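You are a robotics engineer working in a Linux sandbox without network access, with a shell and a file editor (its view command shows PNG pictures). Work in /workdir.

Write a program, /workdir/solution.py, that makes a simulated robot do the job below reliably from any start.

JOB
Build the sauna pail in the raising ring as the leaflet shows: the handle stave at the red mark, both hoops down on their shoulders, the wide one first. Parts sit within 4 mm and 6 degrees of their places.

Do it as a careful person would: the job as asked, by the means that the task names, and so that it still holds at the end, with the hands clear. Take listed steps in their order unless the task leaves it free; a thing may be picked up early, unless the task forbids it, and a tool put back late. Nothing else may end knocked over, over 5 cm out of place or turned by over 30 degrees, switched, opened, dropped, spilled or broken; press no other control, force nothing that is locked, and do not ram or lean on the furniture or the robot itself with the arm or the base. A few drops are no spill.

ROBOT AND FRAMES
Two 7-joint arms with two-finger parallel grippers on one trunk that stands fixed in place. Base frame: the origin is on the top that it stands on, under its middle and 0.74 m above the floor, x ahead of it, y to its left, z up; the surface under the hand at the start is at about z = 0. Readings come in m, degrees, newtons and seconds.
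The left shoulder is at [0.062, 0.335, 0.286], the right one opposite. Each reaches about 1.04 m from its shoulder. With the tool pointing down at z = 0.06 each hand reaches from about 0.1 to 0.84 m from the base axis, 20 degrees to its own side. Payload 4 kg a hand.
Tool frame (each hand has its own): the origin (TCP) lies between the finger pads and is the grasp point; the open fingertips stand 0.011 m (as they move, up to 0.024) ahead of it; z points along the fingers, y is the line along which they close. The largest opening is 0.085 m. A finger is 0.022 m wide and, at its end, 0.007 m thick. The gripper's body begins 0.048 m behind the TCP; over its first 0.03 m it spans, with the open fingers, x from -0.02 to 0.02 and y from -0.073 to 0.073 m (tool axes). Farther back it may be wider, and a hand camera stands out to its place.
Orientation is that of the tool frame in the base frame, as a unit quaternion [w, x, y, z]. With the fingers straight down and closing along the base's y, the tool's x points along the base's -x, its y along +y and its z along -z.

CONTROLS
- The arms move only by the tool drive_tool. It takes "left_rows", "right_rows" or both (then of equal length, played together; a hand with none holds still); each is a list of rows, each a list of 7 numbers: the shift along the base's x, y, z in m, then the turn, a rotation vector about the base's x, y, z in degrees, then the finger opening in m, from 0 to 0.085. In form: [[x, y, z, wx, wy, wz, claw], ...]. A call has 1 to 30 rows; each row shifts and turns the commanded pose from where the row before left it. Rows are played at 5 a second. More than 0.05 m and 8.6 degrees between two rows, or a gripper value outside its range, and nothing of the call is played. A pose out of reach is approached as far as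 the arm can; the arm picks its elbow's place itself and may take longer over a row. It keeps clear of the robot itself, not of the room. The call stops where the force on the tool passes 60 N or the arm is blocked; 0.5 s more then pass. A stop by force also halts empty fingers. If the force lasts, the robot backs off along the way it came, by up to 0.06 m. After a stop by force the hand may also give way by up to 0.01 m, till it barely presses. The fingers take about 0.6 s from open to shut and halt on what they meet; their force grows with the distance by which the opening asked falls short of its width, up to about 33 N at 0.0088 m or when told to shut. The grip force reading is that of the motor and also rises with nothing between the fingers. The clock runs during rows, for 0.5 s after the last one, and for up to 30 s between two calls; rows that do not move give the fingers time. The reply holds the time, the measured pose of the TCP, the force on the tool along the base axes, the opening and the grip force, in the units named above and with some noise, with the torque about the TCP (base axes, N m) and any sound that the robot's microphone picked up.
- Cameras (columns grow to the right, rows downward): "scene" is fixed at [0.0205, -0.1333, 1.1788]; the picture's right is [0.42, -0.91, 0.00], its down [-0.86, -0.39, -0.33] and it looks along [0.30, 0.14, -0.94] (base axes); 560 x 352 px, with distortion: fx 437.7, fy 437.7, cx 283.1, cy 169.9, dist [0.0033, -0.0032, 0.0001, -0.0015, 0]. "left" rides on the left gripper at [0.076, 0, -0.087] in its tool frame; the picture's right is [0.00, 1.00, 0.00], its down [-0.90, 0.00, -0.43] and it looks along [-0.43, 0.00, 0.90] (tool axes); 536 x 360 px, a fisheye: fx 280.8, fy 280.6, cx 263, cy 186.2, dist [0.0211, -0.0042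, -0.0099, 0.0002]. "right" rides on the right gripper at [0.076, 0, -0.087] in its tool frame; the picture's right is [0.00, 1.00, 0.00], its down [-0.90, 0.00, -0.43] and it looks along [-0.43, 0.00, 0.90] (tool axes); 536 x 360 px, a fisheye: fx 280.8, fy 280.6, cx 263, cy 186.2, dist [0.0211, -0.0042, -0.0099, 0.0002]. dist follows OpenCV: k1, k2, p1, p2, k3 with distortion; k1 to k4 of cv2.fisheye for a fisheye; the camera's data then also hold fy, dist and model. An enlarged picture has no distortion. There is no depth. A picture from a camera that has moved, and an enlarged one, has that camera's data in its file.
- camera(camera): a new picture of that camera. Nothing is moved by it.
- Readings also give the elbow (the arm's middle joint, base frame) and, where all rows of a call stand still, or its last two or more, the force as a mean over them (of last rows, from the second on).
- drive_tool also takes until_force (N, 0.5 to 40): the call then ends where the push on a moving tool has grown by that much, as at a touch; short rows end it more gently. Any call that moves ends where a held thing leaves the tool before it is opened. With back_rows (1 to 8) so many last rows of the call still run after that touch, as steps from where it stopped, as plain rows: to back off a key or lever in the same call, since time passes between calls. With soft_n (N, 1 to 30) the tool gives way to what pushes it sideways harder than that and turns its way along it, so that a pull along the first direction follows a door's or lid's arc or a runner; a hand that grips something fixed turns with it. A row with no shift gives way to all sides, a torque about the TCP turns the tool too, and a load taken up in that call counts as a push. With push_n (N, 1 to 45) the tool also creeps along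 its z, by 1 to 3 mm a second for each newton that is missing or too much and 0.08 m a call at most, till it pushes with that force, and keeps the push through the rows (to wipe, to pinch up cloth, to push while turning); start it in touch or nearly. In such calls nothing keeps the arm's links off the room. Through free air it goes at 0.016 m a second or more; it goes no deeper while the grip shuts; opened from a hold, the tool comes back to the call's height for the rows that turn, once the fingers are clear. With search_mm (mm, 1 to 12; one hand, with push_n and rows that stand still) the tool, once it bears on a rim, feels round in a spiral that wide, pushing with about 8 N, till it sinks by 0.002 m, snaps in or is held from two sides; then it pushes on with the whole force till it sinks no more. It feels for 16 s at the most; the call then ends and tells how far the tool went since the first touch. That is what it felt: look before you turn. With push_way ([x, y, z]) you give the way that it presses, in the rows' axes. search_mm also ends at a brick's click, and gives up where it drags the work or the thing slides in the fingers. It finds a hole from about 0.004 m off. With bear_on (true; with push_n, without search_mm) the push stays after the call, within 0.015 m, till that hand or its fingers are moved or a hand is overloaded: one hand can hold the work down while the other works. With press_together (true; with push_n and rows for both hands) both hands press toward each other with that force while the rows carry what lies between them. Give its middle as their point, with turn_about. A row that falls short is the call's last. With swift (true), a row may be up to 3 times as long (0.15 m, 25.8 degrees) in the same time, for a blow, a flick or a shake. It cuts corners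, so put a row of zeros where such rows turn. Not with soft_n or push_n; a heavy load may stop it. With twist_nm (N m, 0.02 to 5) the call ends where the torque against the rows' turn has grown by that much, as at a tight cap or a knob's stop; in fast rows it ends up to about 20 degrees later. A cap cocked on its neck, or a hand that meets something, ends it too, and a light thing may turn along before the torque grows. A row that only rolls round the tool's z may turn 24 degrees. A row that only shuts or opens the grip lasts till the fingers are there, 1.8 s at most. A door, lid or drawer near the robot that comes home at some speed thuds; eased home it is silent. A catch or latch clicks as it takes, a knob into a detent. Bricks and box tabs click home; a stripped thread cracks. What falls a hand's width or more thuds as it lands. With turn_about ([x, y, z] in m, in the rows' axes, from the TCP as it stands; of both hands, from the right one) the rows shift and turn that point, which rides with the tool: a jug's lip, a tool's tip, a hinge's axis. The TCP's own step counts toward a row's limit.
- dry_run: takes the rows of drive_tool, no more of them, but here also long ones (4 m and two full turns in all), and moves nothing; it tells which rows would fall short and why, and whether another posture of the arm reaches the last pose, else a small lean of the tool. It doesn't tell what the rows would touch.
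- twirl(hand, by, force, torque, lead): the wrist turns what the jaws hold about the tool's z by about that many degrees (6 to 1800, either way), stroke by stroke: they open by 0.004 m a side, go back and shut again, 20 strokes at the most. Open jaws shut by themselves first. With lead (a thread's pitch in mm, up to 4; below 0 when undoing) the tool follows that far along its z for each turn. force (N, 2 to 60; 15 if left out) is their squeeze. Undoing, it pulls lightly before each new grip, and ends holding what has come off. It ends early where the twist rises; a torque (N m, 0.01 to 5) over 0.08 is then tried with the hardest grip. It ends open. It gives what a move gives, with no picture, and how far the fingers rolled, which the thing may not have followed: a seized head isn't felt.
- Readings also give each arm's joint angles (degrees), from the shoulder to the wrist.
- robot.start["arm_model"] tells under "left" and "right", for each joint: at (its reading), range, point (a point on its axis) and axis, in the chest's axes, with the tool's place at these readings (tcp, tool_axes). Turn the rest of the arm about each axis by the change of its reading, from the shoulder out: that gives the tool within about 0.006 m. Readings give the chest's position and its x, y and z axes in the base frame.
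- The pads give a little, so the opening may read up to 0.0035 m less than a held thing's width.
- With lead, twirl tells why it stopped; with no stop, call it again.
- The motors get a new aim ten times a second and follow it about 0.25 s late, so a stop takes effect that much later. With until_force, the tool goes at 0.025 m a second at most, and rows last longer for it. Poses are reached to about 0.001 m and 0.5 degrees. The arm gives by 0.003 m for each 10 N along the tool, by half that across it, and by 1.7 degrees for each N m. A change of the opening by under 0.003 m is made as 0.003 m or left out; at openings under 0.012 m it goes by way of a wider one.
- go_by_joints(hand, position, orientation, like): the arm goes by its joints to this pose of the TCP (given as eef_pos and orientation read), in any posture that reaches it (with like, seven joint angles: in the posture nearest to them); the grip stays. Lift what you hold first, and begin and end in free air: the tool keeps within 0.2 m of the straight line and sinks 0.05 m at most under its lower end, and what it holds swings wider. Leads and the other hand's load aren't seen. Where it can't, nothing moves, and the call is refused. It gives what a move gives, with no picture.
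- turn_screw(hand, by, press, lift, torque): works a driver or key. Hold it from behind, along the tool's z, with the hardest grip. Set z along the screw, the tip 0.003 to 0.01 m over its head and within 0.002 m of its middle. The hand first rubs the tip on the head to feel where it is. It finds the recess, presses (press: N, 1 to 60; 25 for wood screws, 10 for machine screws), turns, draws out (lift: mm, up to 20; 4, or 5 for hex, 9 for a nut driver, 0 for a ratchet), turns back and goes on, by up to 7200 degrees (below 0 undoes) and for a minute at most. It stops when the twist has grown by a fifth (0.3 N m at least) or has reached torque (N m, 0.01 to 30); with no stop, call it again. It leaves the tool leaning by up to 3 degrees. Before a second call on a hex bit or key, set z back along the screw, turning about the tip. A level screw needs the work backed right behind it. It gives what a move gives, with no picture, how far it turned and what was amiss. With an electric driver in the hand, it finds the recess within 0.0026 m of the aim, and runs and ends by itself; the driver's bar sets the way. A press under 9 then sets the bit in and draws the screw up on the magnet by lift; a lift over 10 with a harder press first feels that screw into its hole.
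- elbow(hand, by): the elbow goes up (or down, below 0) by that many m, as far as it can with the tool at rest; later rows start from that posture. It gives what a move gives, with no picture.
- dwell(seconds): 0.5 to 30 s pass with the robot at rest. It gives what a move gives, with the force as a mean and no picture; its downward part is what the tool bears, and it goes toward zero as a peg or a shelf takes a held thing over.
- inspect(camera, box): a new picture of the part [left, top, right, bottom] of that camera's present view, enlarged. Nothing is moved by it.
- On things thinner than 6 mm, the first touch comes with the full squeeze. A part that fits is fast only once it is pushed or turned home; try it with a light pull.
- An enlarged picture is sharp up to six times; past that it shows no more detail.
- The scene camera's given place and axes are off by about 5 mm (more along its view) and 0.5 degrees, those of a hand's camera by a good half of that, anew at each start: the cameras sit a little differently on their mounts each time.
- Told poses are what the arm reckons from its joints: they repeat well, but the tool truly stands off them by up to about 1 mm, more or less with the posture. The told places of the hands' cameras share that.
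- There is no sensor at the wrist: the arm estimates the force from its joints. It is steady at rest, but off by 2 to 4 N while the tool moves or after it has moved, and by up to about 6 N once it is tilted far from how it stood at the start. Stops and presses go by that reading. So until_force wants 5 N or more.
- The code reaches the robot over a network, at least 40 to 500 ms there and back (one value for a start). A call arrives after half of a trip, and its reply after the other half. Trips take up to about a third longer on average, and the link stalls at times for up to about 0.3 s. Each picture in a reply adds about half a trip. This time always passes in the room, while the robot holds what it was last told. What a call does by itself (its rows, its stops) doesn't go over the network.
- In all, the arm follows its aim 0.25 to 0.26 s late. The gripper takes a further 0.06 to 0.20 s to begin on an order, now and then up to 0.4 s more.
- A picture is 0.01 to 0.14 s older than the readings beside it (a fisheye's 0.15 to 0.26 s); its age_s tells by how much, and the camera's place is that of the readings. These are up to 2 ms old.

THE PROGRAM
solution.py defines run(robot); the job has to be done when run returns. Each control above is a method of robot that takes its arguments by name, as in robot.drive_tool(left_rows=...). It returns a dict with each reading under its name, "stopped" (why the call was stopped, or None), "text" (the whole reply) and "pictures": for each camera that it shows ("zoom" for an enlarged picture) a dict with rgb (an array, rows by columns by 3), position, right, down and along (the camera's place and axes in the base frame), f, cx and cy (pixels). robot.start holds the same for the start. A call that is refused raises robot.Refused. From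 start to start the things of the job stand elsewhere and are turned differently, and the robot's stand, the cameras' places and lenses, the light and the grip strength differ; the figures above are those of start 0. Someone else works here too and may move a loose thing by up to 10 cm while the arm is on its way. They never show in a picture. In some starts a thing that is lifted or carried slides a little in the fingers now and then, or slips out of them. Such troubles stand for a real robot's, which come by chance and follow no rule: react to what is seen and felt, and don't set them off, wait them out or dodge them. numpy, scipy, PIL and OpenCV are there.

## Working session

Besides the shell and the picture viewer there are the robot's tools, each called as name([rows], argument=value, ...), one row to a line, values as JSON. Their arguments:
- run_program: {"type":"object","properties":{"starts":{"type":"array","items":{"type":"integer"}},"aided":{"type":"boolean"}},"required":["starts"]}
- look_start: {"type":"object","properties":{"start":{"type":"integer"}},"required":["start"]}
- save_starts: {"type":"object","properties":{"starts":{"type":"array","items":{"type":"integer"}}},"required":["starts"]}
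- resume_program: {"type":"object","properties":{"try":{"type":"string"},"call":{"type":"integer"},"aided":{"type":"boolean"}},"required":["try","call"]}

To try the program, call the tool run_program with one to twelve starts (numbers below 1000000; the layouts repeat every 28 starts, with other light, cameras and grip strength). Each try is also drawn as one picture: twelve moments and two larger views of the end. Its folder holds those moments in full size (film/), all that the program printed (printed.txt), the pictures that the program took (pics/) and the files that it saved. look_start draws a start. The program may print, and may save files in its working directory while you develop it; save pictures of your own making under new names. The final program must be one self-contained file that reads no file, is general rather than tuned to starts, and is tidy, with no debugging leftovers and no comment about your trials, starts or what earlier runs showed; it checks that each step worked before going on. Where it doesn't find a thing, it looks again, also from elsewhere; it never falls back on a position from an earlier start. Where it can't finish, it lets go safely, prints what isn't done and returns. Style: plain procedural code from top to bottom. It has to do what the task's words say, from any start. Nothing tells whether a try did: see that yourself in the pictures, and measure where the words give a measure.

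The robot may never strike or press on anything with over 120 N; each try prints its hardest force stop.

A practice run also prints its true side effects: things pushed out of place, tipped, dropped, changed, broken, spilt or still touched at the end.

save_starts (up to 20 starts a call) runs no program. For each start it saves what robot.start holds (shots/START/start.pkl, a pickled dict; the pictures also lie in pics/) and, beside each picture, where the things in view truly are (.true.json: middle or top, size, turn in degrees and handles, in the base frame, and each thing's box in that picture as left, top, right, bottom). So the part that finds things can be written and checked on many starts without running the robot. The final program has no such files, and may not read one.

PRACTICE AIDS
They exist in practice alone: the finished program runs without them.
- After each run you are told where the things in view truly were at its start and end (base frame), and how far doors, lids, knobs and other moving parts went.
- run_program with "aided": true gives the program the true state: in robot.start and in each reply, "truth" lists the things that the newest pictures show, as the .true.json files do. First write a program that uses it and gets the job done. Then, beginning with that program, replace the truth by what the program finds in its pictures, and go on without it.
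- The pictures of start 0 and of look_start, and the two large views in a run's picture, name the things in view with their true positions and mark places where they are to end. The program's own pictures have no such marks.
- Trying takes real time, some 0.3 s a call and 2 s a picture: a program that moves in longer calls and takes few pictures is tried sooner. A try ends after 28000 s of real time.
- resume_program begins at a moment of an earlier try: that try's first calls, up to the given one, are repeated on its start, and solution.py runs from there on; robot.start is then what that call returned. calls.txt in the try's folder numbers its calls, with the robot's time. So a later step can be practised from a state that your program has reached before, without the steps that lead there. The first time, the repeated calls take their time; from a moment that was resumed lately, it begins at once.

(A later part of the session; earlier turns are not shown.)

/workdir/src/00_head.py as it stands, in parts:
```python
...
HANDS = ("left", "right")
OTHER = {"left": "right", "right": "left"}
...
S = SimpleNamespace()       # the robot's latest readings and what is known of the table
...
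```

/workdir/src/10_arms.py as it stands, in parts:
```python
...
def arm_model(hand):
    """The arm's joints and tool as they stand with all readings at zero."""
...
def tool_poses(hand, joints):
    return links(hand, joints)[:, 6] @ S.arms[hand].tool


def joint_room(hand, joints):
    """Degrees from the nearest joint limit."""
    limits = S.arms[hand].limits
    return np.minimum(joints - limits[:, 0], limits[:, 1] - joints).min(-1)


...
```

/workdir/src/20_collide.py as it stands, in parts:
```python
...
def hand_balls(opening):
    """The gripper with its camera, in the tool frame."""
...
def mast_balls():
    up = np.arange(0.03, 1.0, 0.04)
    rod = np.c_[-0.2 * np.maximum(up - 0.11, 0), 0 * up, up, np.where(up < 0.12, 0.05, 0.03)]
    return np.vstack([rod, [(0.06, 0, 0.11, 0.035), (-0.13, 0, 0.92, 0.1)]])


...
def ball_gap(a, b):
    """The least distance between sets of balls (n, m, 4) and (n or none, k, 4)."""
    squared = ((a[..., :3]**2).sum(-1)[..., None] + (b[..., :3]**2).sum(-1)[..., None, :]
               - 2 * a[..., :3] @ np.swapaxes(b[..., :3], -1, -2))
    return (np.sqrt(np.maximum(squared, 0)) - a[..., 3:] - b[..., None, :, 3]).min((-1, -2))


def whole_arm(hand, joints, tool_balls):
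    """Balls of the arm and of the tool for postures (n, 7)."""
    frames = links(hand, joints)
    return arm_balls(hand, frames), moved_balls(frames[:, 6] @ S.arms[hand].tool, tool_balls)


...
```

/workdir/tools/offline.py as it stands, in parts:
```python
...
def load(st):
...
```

View /workdir/runs/008_start0/film.png

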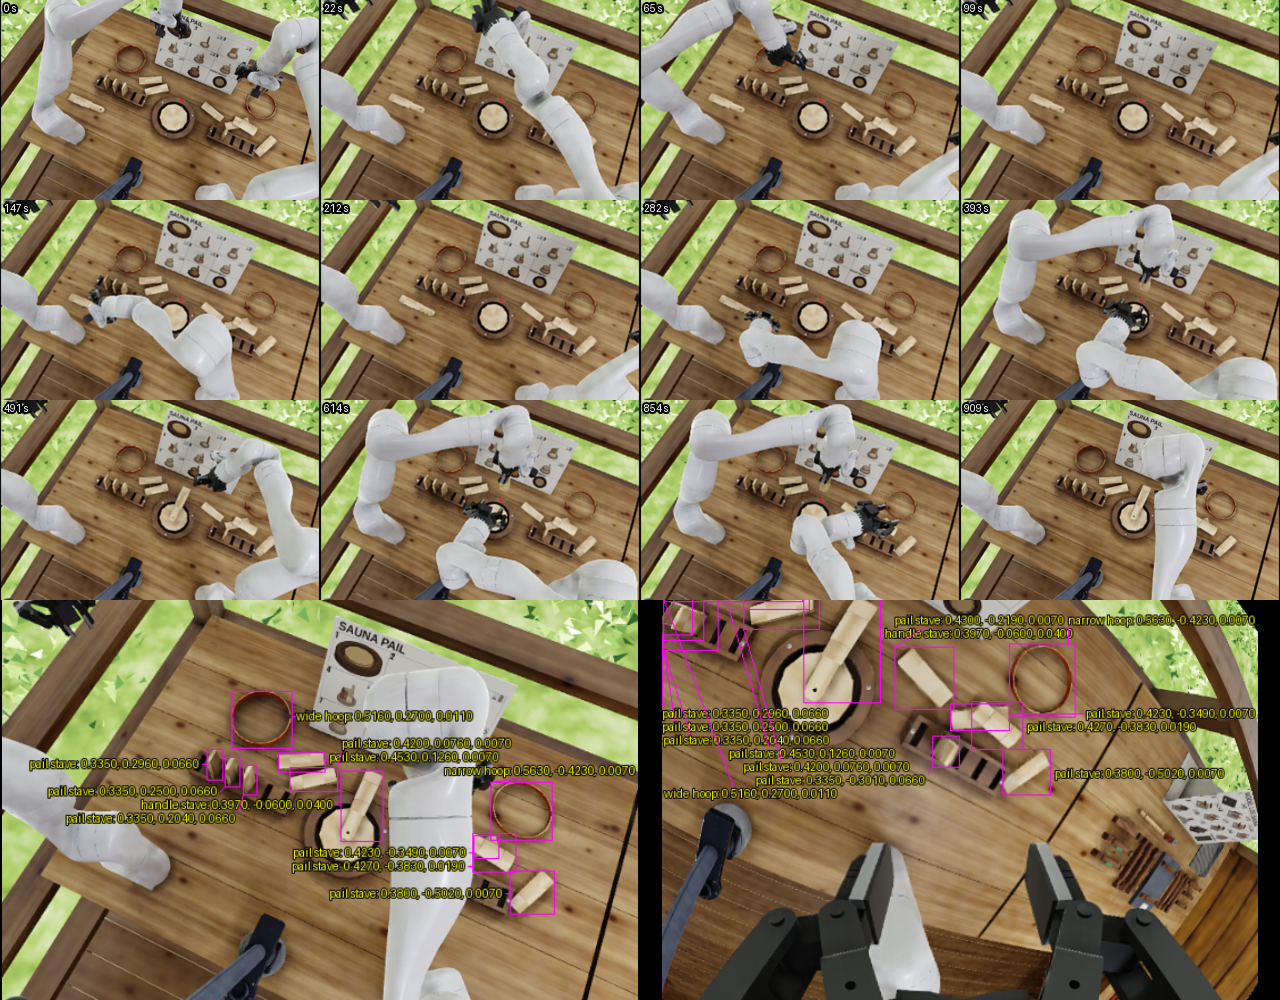

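```bash
cd /workdir && python3 - <<'EOF'
import pickle,numpy as np
for r in ('008_start0','008_start9'):
    C=pickle.load(open(f'runs/{r}/calls.pkl','rb')); n=0
    for name,kw,rep in C[1:]:
        if isinstance(rep,str): continue
        n+=1
        if name=='drive_tool' and kw.get('until_force')==10:
            h='left' if 'left_rows' in kw else 'right'
            dz=sum(x[2] for x in kw[h+'_rows'])
            if -0.036<dz<-0.028:
                t=[t for t in rep.get('truth',[]) if 'handle' in t['name']]
                print(r,n,rep[h+'_eef_pos'],rep[h+'_contact_force'],rep[h+'_wrist_torque'],[(x['centre'],x['foot_top_z'],x['tilt'],x['yaw']) for x in t],bool(rep['stopped']), list(rep['pictures']))
    
C=pickle.load(open(f'runs/008_start0/calls.pkl','rb'))
print(C[110][2]['text'])
EOF
sed -n 150,200p runs/008_start0/log.txt | cut -c1-170; ls runs/008_start0/pics | sed -n 60,80p
```

```text
008_start0 95 [0.3069, 0.2619, 0.3121] [3.5, 0.8, 0.3] [-0.2, 0.55, -0.13] [([0.29, 0.202, 0.237], [0.155, 0.32], 44, 18.0)] False []
008_start0 109 [0.3788, -0.0598, 0.2024] [0.4, 2.1, 2.3] [-0.5, 0.02, 0.02] [([0.386, -0.059, 0.106], [0.012, 0.199], 0, 0.0)] True []
008_start0 118 [0.3788, -0.0592, 0.2023] [0.0, -0.2, 8.3] [0.25, 0.5, 0.03] [([0.386, -0.059, 0.106], [0.012, 0.199], 0, -1.0)] False []
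008_start0 126 [0.3781, -0.0593, 0.2021] [0.3, 2.5, 0.3] [-0.37, 0.03, -0.16] [([0.386, -0.058, 0.106], [0.012, 0.199], 0, 1.0)] True []
008_start0 171 [0.2678, -0.1447, 0.3302] [3.1, -0.1, 0.4] [-0.13, 0.42, -0.14] [([0.258, -0.209, 0.262], [0.176, 0.348], 40, -55.0)] False []
008_start0 186 [0.3792, -0.0595, 0.1998] [0.5, 2.0, 8.8] [-0.13, 0.38, 0.05] [([0.386, -0.06, 0.105], [0.012, 0.199], 0, 0.0)] False []
008_start0 195 [0.3788, -0.0586, 0.1999] [0.6, 2.2, -0.5] [-0.42, 0.23, -0.01] [([0.386, -0.059, 0.106], [0.012, 0.199], 0, 0.0)] True []
008_start0 203 [0.3792, -0.0596, 0.1998] [0.4, 2.4, 1.0] [-0.36, 0.23, 0.04] [([0.386, -0.06, 0.106], [0.012, 0.199], 0, 0.0)] True []
008_start0 249 [0.2417, -0.1557, 0.3066] [2.7, -1.2, -2.4] [-0.36, 0.46, -0.25] [([0.256, -0.219, 0.236], [0.15, 0.322], 38, -45.0)] False []
008_start0 262 [0.3795, -0.0595, 0.2003] [1.1, 3.9, 0.7] [-0.61, 0.15, 0.04] [([0.386, -0.059, 0.106], [0.012, 0.199], 0, 0.0)] True []
008_start0 270 [0.3796, -0.059, 0.2002] [1.1, 1.9, -1.0] [-0.4, 0.19, 0.05] [([0.386, -0.059, 0.106], [0.012, 0.199], 0, 0.0)] True []
008_start0 279 [0.3796, -0.0589, 0.2001] [0.9, 2.6, 6.5] [-0.15, 0.17, -0.09] [([0.386, -0.059, 0.105], [0.012, 0.199], 0, 0.0)] False []
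008_start9 101 [0.322, 0.2349, 0.3217] [-0.9, -0.8, 0.3] [0.16, -0.22, -0.07] [([0.278, 0.2, 0.245], [0.165, 0.326], 40, 26.0)] False []
008_start9 115 [0.3776, -0.0622, 0.2008] [-0.2, 0.9, -0.3] [-0.06, -0.22, 0.03] [([0.385, -0.06, 0.106], [0.012, 0.199], 0, 0.0)] True []
008_start9 124 [0.3777, -0.0618, 0.2009] [-0.2, -0.7, 1.2] [0.2, -0.14, 0.0] [([0.385, -0.06, 0.106], [0.012, 0.199], 0, 0.0)] True []
008_start9 133 [0.3793, -0.0609, 0.2008] [-0.8, 1.0, 1.0] [-0.16, -0.24, -0.04] [([0.386, -0.059, 0.106], [0.012, 0.199], 0, 0.0)] True []
008_start9 191 [0.3775, -0.0597, 0.2045] [0.4, -0.1, 10.3] [0.34, 0.12, -0.07] [([0.385, -0.061, 0.105], [0.012, 0.199], 0, 1.0)] False []
008_start9 200 [0.3786, -0.0584, 0.2046] [-1.5, 0.5, 2.5] [-0.03, -0.23, -0.05] [([0.386, -0.059, 0.106], [0.012, 0.199], 0, 0.0)] True []
008_start9 209 [0.3773, -0.0578, 0.2045] [-0.1, 0.8, 1.2] [-0.01, -0.07, -0.03] [([0.385, -0.059, 0.106], [0.012, 0.199], 0, 0.0)] True []
008_start9 274 [0.3768, -0.0606, 0.1999] [-0.5, 1.4, 1.4] [-0.1, -0.13, -0.04] [([0.385, -0.061, 0.106], [0.012, 0.199], 1, 0.0)] True []
008_start9 283 [0.3781, -0.0568, 0.2048] [-1.4, 0.1, -0.6] [0.01, -0.29, 0.04] [([0.386, -0.06, 0.106], [0.012, 0.199], 0, 0.0)] True []
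008_start9 292 [0.377, -0.0577, 0.2079] [-2.0, 0.1, 0.1] [-0.06, -0.4, -0.02] [([0.385, -0.062, 0.106], [0.012, 0.2], 2, -1.0)] True []
clock: 362.4
left_eef_pos: [0.3788, -0.0598, 0.2024]
left_orientation: [0.017, -0.705, 0.709, -0.019]
left_contact_force: [0.4, 2.1, 2.3]
left_wrist_torque: [-0.5, 0.02, 0.02]
left_grip_width: 0.0092
left_finger_force: 33.4
left_joint angles: [35.9, 32.8, -25.9, 85.4, 18.0, 64.0, 24.6]
left_elbow: [0.2462, 0.2029, 0.6411]
right_eef_pos: [0.2595, -0.0599, 0.3644]
right_orientation: [0.394, -0.01, 0.919, -0.008]
right_contact_force: [2.5, -0.4, -0.6]
right_wrist_torque: [0.36, 0.19, 0.02]
right_grip_width: 0.0575
right_finger_force: 0.0
right_joint angles: [6.1, 6.3, -93.0, 114.5, 52.6, 82.1, 66.0]
right_elbow: [0.101, -0.3379, 0.705]
left joints allow a turn about the tool's z of: [180.0, -240.0]
chest position: [-0.0, 0.0, 0.2856]
chest axes: [[1.0, 0.0, 0.0], [0.0, 1.0, 0.0], [0.0, 0.0, 1.0]]
stopped in row 9 (left hand): the force on the tool changed by as much as was asked; the commanded pose now lies on the row's line, as far along as the tool got
[ 126  402.1]   drive l [  0.3  -0.  -32.1] [0.1 0.1 0.1] claw 0.0 {'until_force': 10} F [0.3, 2.5, 0.3] w 0.0092 stopped in row 9 (left hand): the force on the tool chan
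[ 127  405.1]   drive l [ 0.5 -0.2 26.4] [-0.1 -0.1 -0.5] claw 0.0 {'until_force': 25} F [1.1, 0.0, -0.5] w 0.0092 
[ 128  407.1]   drive l [13.5 -0.4  3. ] [ 0.2 -0.  -0. ] claw 0.0 {'until_force': 25} F [0.9, 0.4, -1.9] w 0.0092 
[ 129  408.4]   drive l [ 16.5  -0.2 107. ] [ 0. -0. -0.] claw 0.0 {'until_force': 25} F [1.4, 1.3, -0.1] w 0.0092 
[ 129  413.7]   !!SETBACK in seat the stave does not go down into the groove
[ 129  413.7] free_hands
[ 131  419.9]   put_down left
[ 133  422.1]     drive l [  -0.3   -0.  -149.7] [ 0. -0. -0.] claw 0.0 {'until_force': 7} F [1.9, 1.2, -0.7] w 0.0092 
[ 133  428.9]     let_go left 0.0272
[ 134  428.9]       drive l [0. 0. 0.] [0. 0. 0.] claw 0.0272  F [2.0, 1.2, -0.3] w 0.0273 
[ 135  430.5]       drive l [-2.4  0.1 39.9] [0. 0. 0.] claw 0.0272 {'until_force': 20} F [0.6, 1.2, -1.7] w 0.0273 
[ 135  433.1] survey
[ 138  437.9]   snap -> left (0.0s)
[ 140  442.5]   snap -> left (0.0s)
[ 142  445.7]   snap -> left (0.0s)
[ 145  459.3]   snap -> right (0.0s)
[ 147  463.9]   snap -> right (0.0s)
[ 149  468.0]   snap -> right (0.0s)
[ 149  468.0] survey -> 
      <stave [0.336 0.25  0.064] z1.00> 0.60 truth pail stave [-1. -0.  2.] tilt 0 (mine 4)
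      <stave [0.336 0.296 0.065] z1.00> 0.61 truth pail stave [-1. -0.  1.] tilt 0 (mine 3)
      <stave [0.336 0.204 0.064] z1.00> 0.61 truth pail stave [-1. -0.  2.] tilt 0 (mine 4)
      <stave [0.421 0.076 0.007] z-0.02> 0.73 truth pail stave [-1.  0.  0.] tilt 95 (mine 91)
      <stave [0.454 0.125 0.012] z0.00> 0.53 truth pail stave [-1.  1. -5.] tilt 95 (mine 90)
      <handle [ 0.426 -0.06   0.036] z0.05> 0.67 truth handle stave [-1.  1.  3.] tilt 83 (mine 87)
      <stave [ 0.336 -0.301  0.064] z1.00> 0.56 truth pail stave [-1.  0.  2.] tilt 0 (mine 3)
      <stave [ 0.43  -0.219  0.007] z-0.01> 0.60 truth pail stave [-0.  0.  0.] tilt 95 (mine 91)
      <stave [ 0.38  -0.503  0.006] z-0.02> 0.57 truth pail stave [-0.  1.  1.] tilt 95 (mine 91)
      <stave [ 0.427 -0.384  0.018] z0.14> 0.78 truth pail stave [-0.  1.  1.] tilt 78 (mine 82)
      <stave [ 0.424 -0.349  0.006] z-0.04> 0.50 truth pail stave [-1.  0.  1.] tilt 95 (mine 92)
      <part [0.517 0.27  0.011] z1.00> 0.00 truth wide hoop [-1. -0. -0.] tilt 0 (mine 0)
      <part [ 0.563 -0.424  0.007] z1.00> 0.00 truth narrow hoop [-0.  1.  0.] tilt 0 (mine 0)
      <part [ 0.338  0.23  -0.   ] z1.00> 0.00 truth pail stave [-3. 20. 66.] tilt 0 (mine 0)
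      <part [ 0.335 -0.351 -0.   ] z1.00> 0.00 truth pail stave [-0. 50. 66.] tilt 0 (mine 0) (17.2s)
[ 149  468.0] CHECKPOINT seated 0 hoops 0
[ 149  468.0] next_stave -> [<handle [ 0.426 -0.06   0.036] z0.05>,<plan right open 0.050 cost 1.2 >] (1.7s)
[ 149  468.0] study right <handle [ 0.426 -0.06   0.036] z0.05>
[ 151  490.9]   snap -> right (0.0s)
[ 153  494.9]   snap -> right (0.0s)
[ 153  494.9] study -> <handle [ 0.425 -0.06   0.036] z0.05> 0.75 truth handle stave [-1.  1.  3.] tilt 83 (mine 87) (3.4s)
[ 153  494.9] take <handle [ 0.425 -0.06   0.036] z0.05> <plan right open 0.056 cost 1.1 > [pic,pic]
[ 155  506.3]   drive r [0. 0. 0.] [0. 0. 0.] claw 0.056  F [-0.4, -3.4, 0.5] w 0.0575 
[ 156  507.5]   snap -> right (0.0s)
[ 157  507.5]   drive r [ -0.1  -0.3 -81.4] [-0.2  0.2 -0.1] claw 0.056 {'until_force': 15} F [-0.7, -2.7, 0.1] w 0.0575 
[ 158  512.4]   drive r [ -1.4  -0.2 -34.3] [ 0.1 -0.4 -0.1] claw 0.056 {'until_force': 15} F [0.3, -0.6, 0.7] w 0.0575 
[ 159  514.5]   drive r [0. 0. 0.] [0. 0. 0.] claw 0.0  F [-0.2, -0.3, 0.5] w 0.0381 
[ 160  516.5]   drive r [ 0.  0. 35.] [0. 0. 0.] claw 0.0 {'until_force': 25} F [1.6, -0.5, -0.8] w 0.0381 
[ 161  518.7]   drive r [ 0.   0.  87.3] [0. 0. 0.] claw 0.0  F [2.0, 0.3, -1.1] w 0.0381 
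[ 162  520.4] snap -> right (0.0s)
[ 162  520.4] check_grip right [pic]
[ 162  520.4] check_grip -> 0.9 mm 0.2 deg truth handle stave [-2.  0.  2.] tilt 83 (mine 87) (0.0s)
105_zoom.png
110_zoom.json
110_zoom.png
117_zoom.json
117_zoom.png
123_zoom.json
123_zoom.png
124_zoom.json
124_zoom.png
138_zoom.json
138_zoom.png
139_zoom.json
139_zoom.png
148_zoom.json
148_zoom.png
149_zoom.json
149_zoom.png
157_zoom.json
157_zoom.png
158_zoom.json
158_zoom.png
```

```bash
cd /workdir && grep -n "REFUSED\|SOUND\|STOPPED" runs/008_start*/log.txt | cut -c1-200; cat > tmp/t_ref.py <<'EOF'
exec(open('tools/offline.py').read())
for r in sys.argv[1:]:
    C=pickle.load(open(f'runs/{r}/calls.pkl','rb')); st=C[0][2]; last=st
    if C[0][0]=='resume': st=pickle.load(open(C[0][1],'rb'))[1]
    S.robot=SimpleNamespace(start=st); S.arms={h:arm_model(h) for h in HANDS}
    for name,kw,rep in C[1:]:
        if name=='go_by_joints':
            h=kw['hand']; a=np.array(last[h+'_joint angles']); b=np.array(kw['like'])
            line=np.linspace(a,b,21); arm,tool=whole_arm(h,line,hand_balls(last[h+'_grip_width']))
            o=OTHER[h]; other=np.concatenate(whole_arm(o,np.array([last[o+'_joint angles']]),hand_balls(0.08)),1)[0]
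            mv=np.concatenate([arm[:,4:],tool],1); tr=tool_poses(h,line)[:,:3,3]
            g=[ball_gap(mv,mast_balls()).min(),ball_gap(mv,other).min(),ball_gap(mv[:,12:],arm[:,:8]).min()]
            info='gaps %s room %.0f stray %.2f sink %.3f'%(np.round(g,3),joint_room(h,line).min(),np.linalg.norm(tr-np.linspace(tr[0],tr[-1],21),axis=1).max(),min(tr[0,2],tr[-1,2])-tr[:,2].min())
            if isinstance(rep,str): print(r,'REFUSED',h,a.round(),b.round(),info,kw['position'])
            else:
                e=np.abs(np.array(rep[h+'_joint angles'])-b).max()
                if e>2 or min(g)<0.03: print(r,'ok',h,'off %.1f'%e,info)
        if not isinstance(rep,str) and name!='inspect': last=rep
EOF
python3 tmp/t_ref.py 008_start0 008_start9
```

```text
runs/008_start0/log.txt:57:[  51  176.1]   REFUSED go_by_joints it found no way there; nothing moved
runs/008_start9/log.txt:63:[  56  191.0]   REFUSED go_by_joints it found no way there; nothing moved
008_start0 ok right off 6.9 gaps [0.152 0.326 0.121] room 21 stray 0.09 sink 0.000
008_start0 ok right off 2.7 gaps [0.152 0.316 0.118] room 23 stray 0.10 sink 0.000
008_start0 ok left off 6.6 gaps [0.266 0.437 0.214] room 10 stray 0.03 sink 0.000
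008_start0 ok left off 2.6 gaps [0.134 0.305 0.179] room 17 stray 0.08 sink 0.000
008_start0 ok right off 9.9 gaps [0.265 0.55  0.194] room 11 stray 0.01 sink 0.000
008_start0 ok right off 4.2 gaps [0.255 0.497 0.17 ] room 20 stray 0.08 sink 0.000
008_start0 ok right off 1.2 gaps [0.119 0.025 0.314] room 30 stray 0.02 sink 0.000
008_start0 REFUSED right [76. 60. -0. 32. -2. 87. 16.] [ 65.   8.  -5. 123.  83.  61. 112.] gaps [0.119 0.023 0.16 ] room 22 stray 0.08 sink 0.000 [0.4448817605122879, -0.05974005677741348, 0.37290093254894263]
008_start0 ok right off 0.5 gaps [0.119 0.023 0.337] room 30 stray 0.00 sink 0.000
008_start0 ok right off 3.8 gaps [0.263 0.483 0.2  ] room 17 stray 0.06 sink 0.000
008_start0 ok left off 2.1 gaps [0.269 0.552 0.179] room 9 stray 0.00 sink 0.000
008_start0 ok left off 2.9 gaps [0.222 0.298 0.093] room 11 stray 0.07 sink 0.000
008_start0 ok left off 4.0 gaps [0.223 0.298 0.179] room 11 stray 0.07 sink 0.000
008_start0 ok right off 2.2 gaps [0.265 0.504 0.2  ] room 7 stray 0.03 sink 0.000
008_start0 ok right off 1.3 gaps [0.049 0.021 0.183] room 30 stray 0.02 sink 0.000
008_start0 ok right off 2.9 gaps [0.17  0.044 0.295] room 40 stray 0.08 sink 0.000
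008_start0 ok right off 2.4 gaps [0.059 0.078 0.221] room 31 stray 0.03 sink 0.000
008_start0 ok right off 0.9 gaps [0.015 0.056 0.21 ] room 22 stray 0.09 sink 0.000
008_start0 ok right off 2.8 gaps [0.264 0.287 0.196] room 17 stray 0.03 sink 0.000
008_start0 ok right off 1.5 gaps [0.057 0.026 0.098] room 11 stray 0.03 sink 0.000
008_start0 ok right off 4.2 gaps [0.057 0.017 0.124] room 30 stray 0.07 sink 0.009
008_start0 ok right off 3.3 gaps [0.269 0.064 0.131] room 17 stray 0.03 sink 0.000
008_start0 ok left off 2.8 gaps [0.124 0.356 0.164] room 11 stray 0.03 sink 0.000
008_start0 ok left off 3.9 gaps [0.266 0.523 0.179] room 10 stray 0.03 sink 0.000
008_start0 ok right off 2.7 gaps [0.243 0.309 0.214] room 40 stray 0.00 sink 0.000
008_start0 ok left off 2.8 gaps [0.269 0.389 0.179] room 17 stray 0.04 sink 0.000
008_start0 ok right off 3.7 gaps [0.27  0.064 0.111] room 11 stray 0.04 sink 0.000
008_start0 ok right off 8.0 gaps [0.256 0.019 0.16 ] room 17 stray 0.02 sink 0.000
008_start0 ok right off 0.9 gaps [0.013 0.013 0.13 ] room 22 stray 0.03 sink 0.000
008_start0 ok right off 3.0 gaps [0.014 0.076 0.13 ] room 26 stray 0.01 sink 0.000
008_start0 ok right off 2.6 gaps [0.033 0.034 0.098] room 6 stray 0.04 sink 0.000
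008_start0 ok left off 2.5 gaps [0.255 0.295 0.225] room 33 stray 0.04 sink 0.000
008_start0 ok left off 3.5 gaps [0.233 0.309 0.097] room 10 stray 0.08 sink 0.000
008_start0 ok left off 4.5 gaps [0.27  0.553 0.179] room 5 stray 0.01 sink 0.000
008_start0 ok right off 2.4 gaps [0.241 0.484 0.173] room 4 stray 0.06 sink 0.000
008_start0 ok right off 3.4 gaps [0.238 0.415 0.221] room 4 stray 0.02 sink 0.000
008_start0 ok right off 3.6 gaps [0.241 0.303 0.224] room 33 stray 0.00 sink 0.000
008_start0 ok right off 2.1 gaps [0.267 0.444 0.111] room 24 stray 0.02 sink 0.000
008_start0 ok right off 2.2 gaps [0.27  0.059 0.118] room 12 stray 0.04 sink 0.000
008_start0 ok right off 0.7 gaps [0.057 0.019 0.129] room 15 stray 0.04 sink 0.000
008_start0 ok right off 0.6 gaps [0.057 0.02  0.102] room 21 stray 0.03 sink 0.000
008_start0 ok left off 2.0 gaps [0.164 0.336 0.137] room 4 stray 0.05 sink 0.000
008_start0 ok left off 5.0 gaps [0.261 0.549 0.179] room 17 stray 0.02 sink 0.000
008_start9 ok right off 2.2 gaps [0.278 0.411 0.184] room 22 stray 0.01 sink 0.000
008_start9 ok right off 2.3 gaps [0.277 0.412 0.221] room 43 stray 0.00 sink 0.000
008_start9 ok right off 2.7 gaps [0.283 0.452 0.19 ] room 9 stray 0.07 sink 0.000
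008_start9 ok left off 2.5 gaps [0.268 0.544 0.179] room 17 stray 0.03 sink 0.000
008_start9 ok left off 4.5 gaps [0.233 0.238 0.245] room 26 stray 0.01 sink 0.000
008_start9 ok left off 5.3 gaps [0.266 0.445 0.214] room 10 stray 0.03 sink 0.000
008_start9 ok left off 2.4 gaps [0.134 0.378 0.179] room 17 stray 0.08 sink 0.000
008_start9 ok right off 3.4 gaps [0.286 0.571 0.187] room 5 stray 0.01 sink 0.000
008_start9 ok right off 6.5 gaps [0.242 0.43  0.114] room 8 stray 0.04 sink 0.000
008_start9 ok right off 2.6 gaps [0.283 0.572 0.131] room 9 stray 0.01 sink 0.000
008_start9 ok left off 4.6 gaps [0.183 0.377 0.063] room 17 stray 0.08 sink 0.000
008_start9 ok right off 2.5 gaps [0.182 0.073 0.236] room 23 stray 0.06 sink 0.000
008_start9 REFUSED right [ 68.  53. -19.  49.  12.  78.  -0.] [ 77.  19.   0. 115.  82.  29. 111.] gaps [0.129 0.03  0.184] room 30 stray 0.07 sink 0.000 [0.3281246284564458, 0.16481710826196505, 0.26129225043944426]
008_start9 ok right off 0.3 gaps [0.163 0.03  0.319] room 39 stray 0.00 sink 0.000
008_start9 ok right off 3.2 gaps [0.259 0.109 0.306] room 63 stray 0.08 sink 0.000
008_start9 ok left off 6.5 gaps [0.222 0.379 0.179] room 11 stray 0.07 sink 0.000
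008_start9 ok right off 3.8 gaps [0.264 0.503 0.19 ] room 4 stray 0.04 sink 0.006
008_start9 ok right off 2.8 gaps [0.288 0.566 0.218] room 6 stray 0.05 sink 0.000
008_start9 ok right off 2.5 gaps [0.022 0.07  0.168] room 25 stray 0.04 sink 0.026
008_start9 ok right off 1.0 gaps [0.021 0.052 0.168] room 25 stray 0.03 sink 0.000
008_start9 ok right off 2.1 gaps [0.206 0.06  0.289] room 24 stray 0.01 sink 0.000
008_start9 ok right off 1.8 gaps [0.02  0.024 0.207] room 31 stray 0.07 sink 0.000
008_start9 ok right off 2.0 gaps [0.275 0.292 0.181] room 14 stray 0.04 sink 0.000
008_start9 ok right off 0.5 gaps [0.023 0.028 0.055] room 6 stray 0.10 sink 0.000
008_start9 ok right off 3.3 gaps [0.022 0.057 0.054] room 6 stray 0.01 sink 0.000
008_start9 ok right off 3.3 gaps [0.054 0.057 0.164] room 30 stray 0.00 sink 0.000
008_start9 ok right off 2.8 gaps [0.053 0.058 0.165] room 30 stray 0.00 sink 0.000
008_start9 ok right off 0.2 gaps [0.054 0.011 0.128] room 25 stray 0.02 sink 0.000
008_start9 ok right off 1.5 gaps [0.226 0.023 0.128] room 14 stray 0.02 sink 0.000
008_start9 ok left off 3.4 gaps [0.232 0.199 0.264] room 30 stray 0.05 sink 0.000
008_start9 ok left off 3.6 gaps [0.122 0.417 0.165] room 11 stray 0.03 sink 0.000
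008_start9 ok left off 3.8 gaps [0.266 0.549 0.179] room 10 stray 0.03 sink 0.000
008_start9 ok right off 6.7 gaps [0.275 0.425 0.166] room 7 stray 0.03 sink 0.000
008_start9 ok right off 6.5 gaps [0.276 0.425 0.109] room 8 stray 0.04 sink 0.000
008_start9 ok right off 4.4 gaps [0.251 0.327 0.202] room 6 stray 0.03 sink 0.000
008_start9 ok left off 2.5 gaps [0.269 0.106 0.168] room 17 stray 0.03 sink 0.000
008_start9 ok left off 4.8 gaps [0.267 0.516 0.179] room 30 stray 0.02 sink 0.000
008_start9 ok right off 1.0 gaps [0.177 0.012 0.135] room 13 stray 0.07 sink 0.000
008_start9 ok right off 3.7 gaps [0.055 0.05  0.134] room 14 stray 0.03 sink 0.012
008_start9 ok right off 3.3 gaps [0.054 0.058 0.165] room 31 stray 0.00 sink 0.000
008_start9 ok right off 3.0 gaps [0.054 0.06  0.164] room 31 stray 0.00 sink 0.000
008_start9 ok right off 10.4 gaps [0.053 0.007 0.132] room 13 stray 0.09 sink 0.000
008_start9 ok left off 2.4 gaps [0.232 0.379 0.097] room 10 stray 0.09 sink 0.000
008_start9 ok left off 3.1 gaps [0.233 0.378 0.21 ] room 5 stray 0.03 sink 0.005
008_start9 ok right off 4.2 gaps [0.26  0.487 0.11 ] room 4 stray 0.03 sink 0.000
008_start9 ok right off 5.9 gaps [0.261 0.488 0.108] room 4 stray 0.05 sink 0.000
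008_start9 ok right off 4.9 gaps [0.278 0.567 0.267] room 29 stray 0.05 sink 0.000
008_start9 ok right off 2.4 gaps [0.229 0.427 0.202] room 3 stray 0.04 sink 0.000
008_start9 ok left off 2.3 gaps [0.27  0.345 0.179] room 17 stray 0.04 sink 0.000
008_start9 ok right off 2.1 gaps [0.291 0.242 0.265] room 47 stray 0.04 sink 0.000
008_start9 ok right off 3.0 gaps [0.279 0.077 0.124] room 14 stray 0.02 sink 0.000
008_start9 ok right off 4.4 gaps [0.229 0.013 0.125] room 16 stray 0.01 sink 0.000
008_start9 ok right off 4.8 gaps [0.056 0.037 0.126] room 27 stray 0.02 sink 0.000
008_start9 ok right off 4.7 gaps [0.054 0.055 0.165] room 31 stray 0.00 sink 0.000
008_start9 ok right off 3.6 gaps [0.053 0.058 0.164] room 31 stray 0.00 sink 0.000
008_start9 ok right off 4.3 gaps [0.053 0.052 0.036] room 20 stray 0.03 sink 0.000
008_start9 ok left off 2.3 gaps [0.162 0.379 0.137] room 4 stray 0.04 sink 0.000
008_start9 ok left off 7.1 gaps [0.261 0.549 0.179] room 17 stray 0.03 sink 0.000
008_start9 ok right off 7.8 gaps [0.27  0.563 0.114] room 5 stray 0.01 sink 0.000
008_start9 ok right off 3.5 gaps [0.275 0.567 0.109] room 4 stray 0.01 sink 0.000
```

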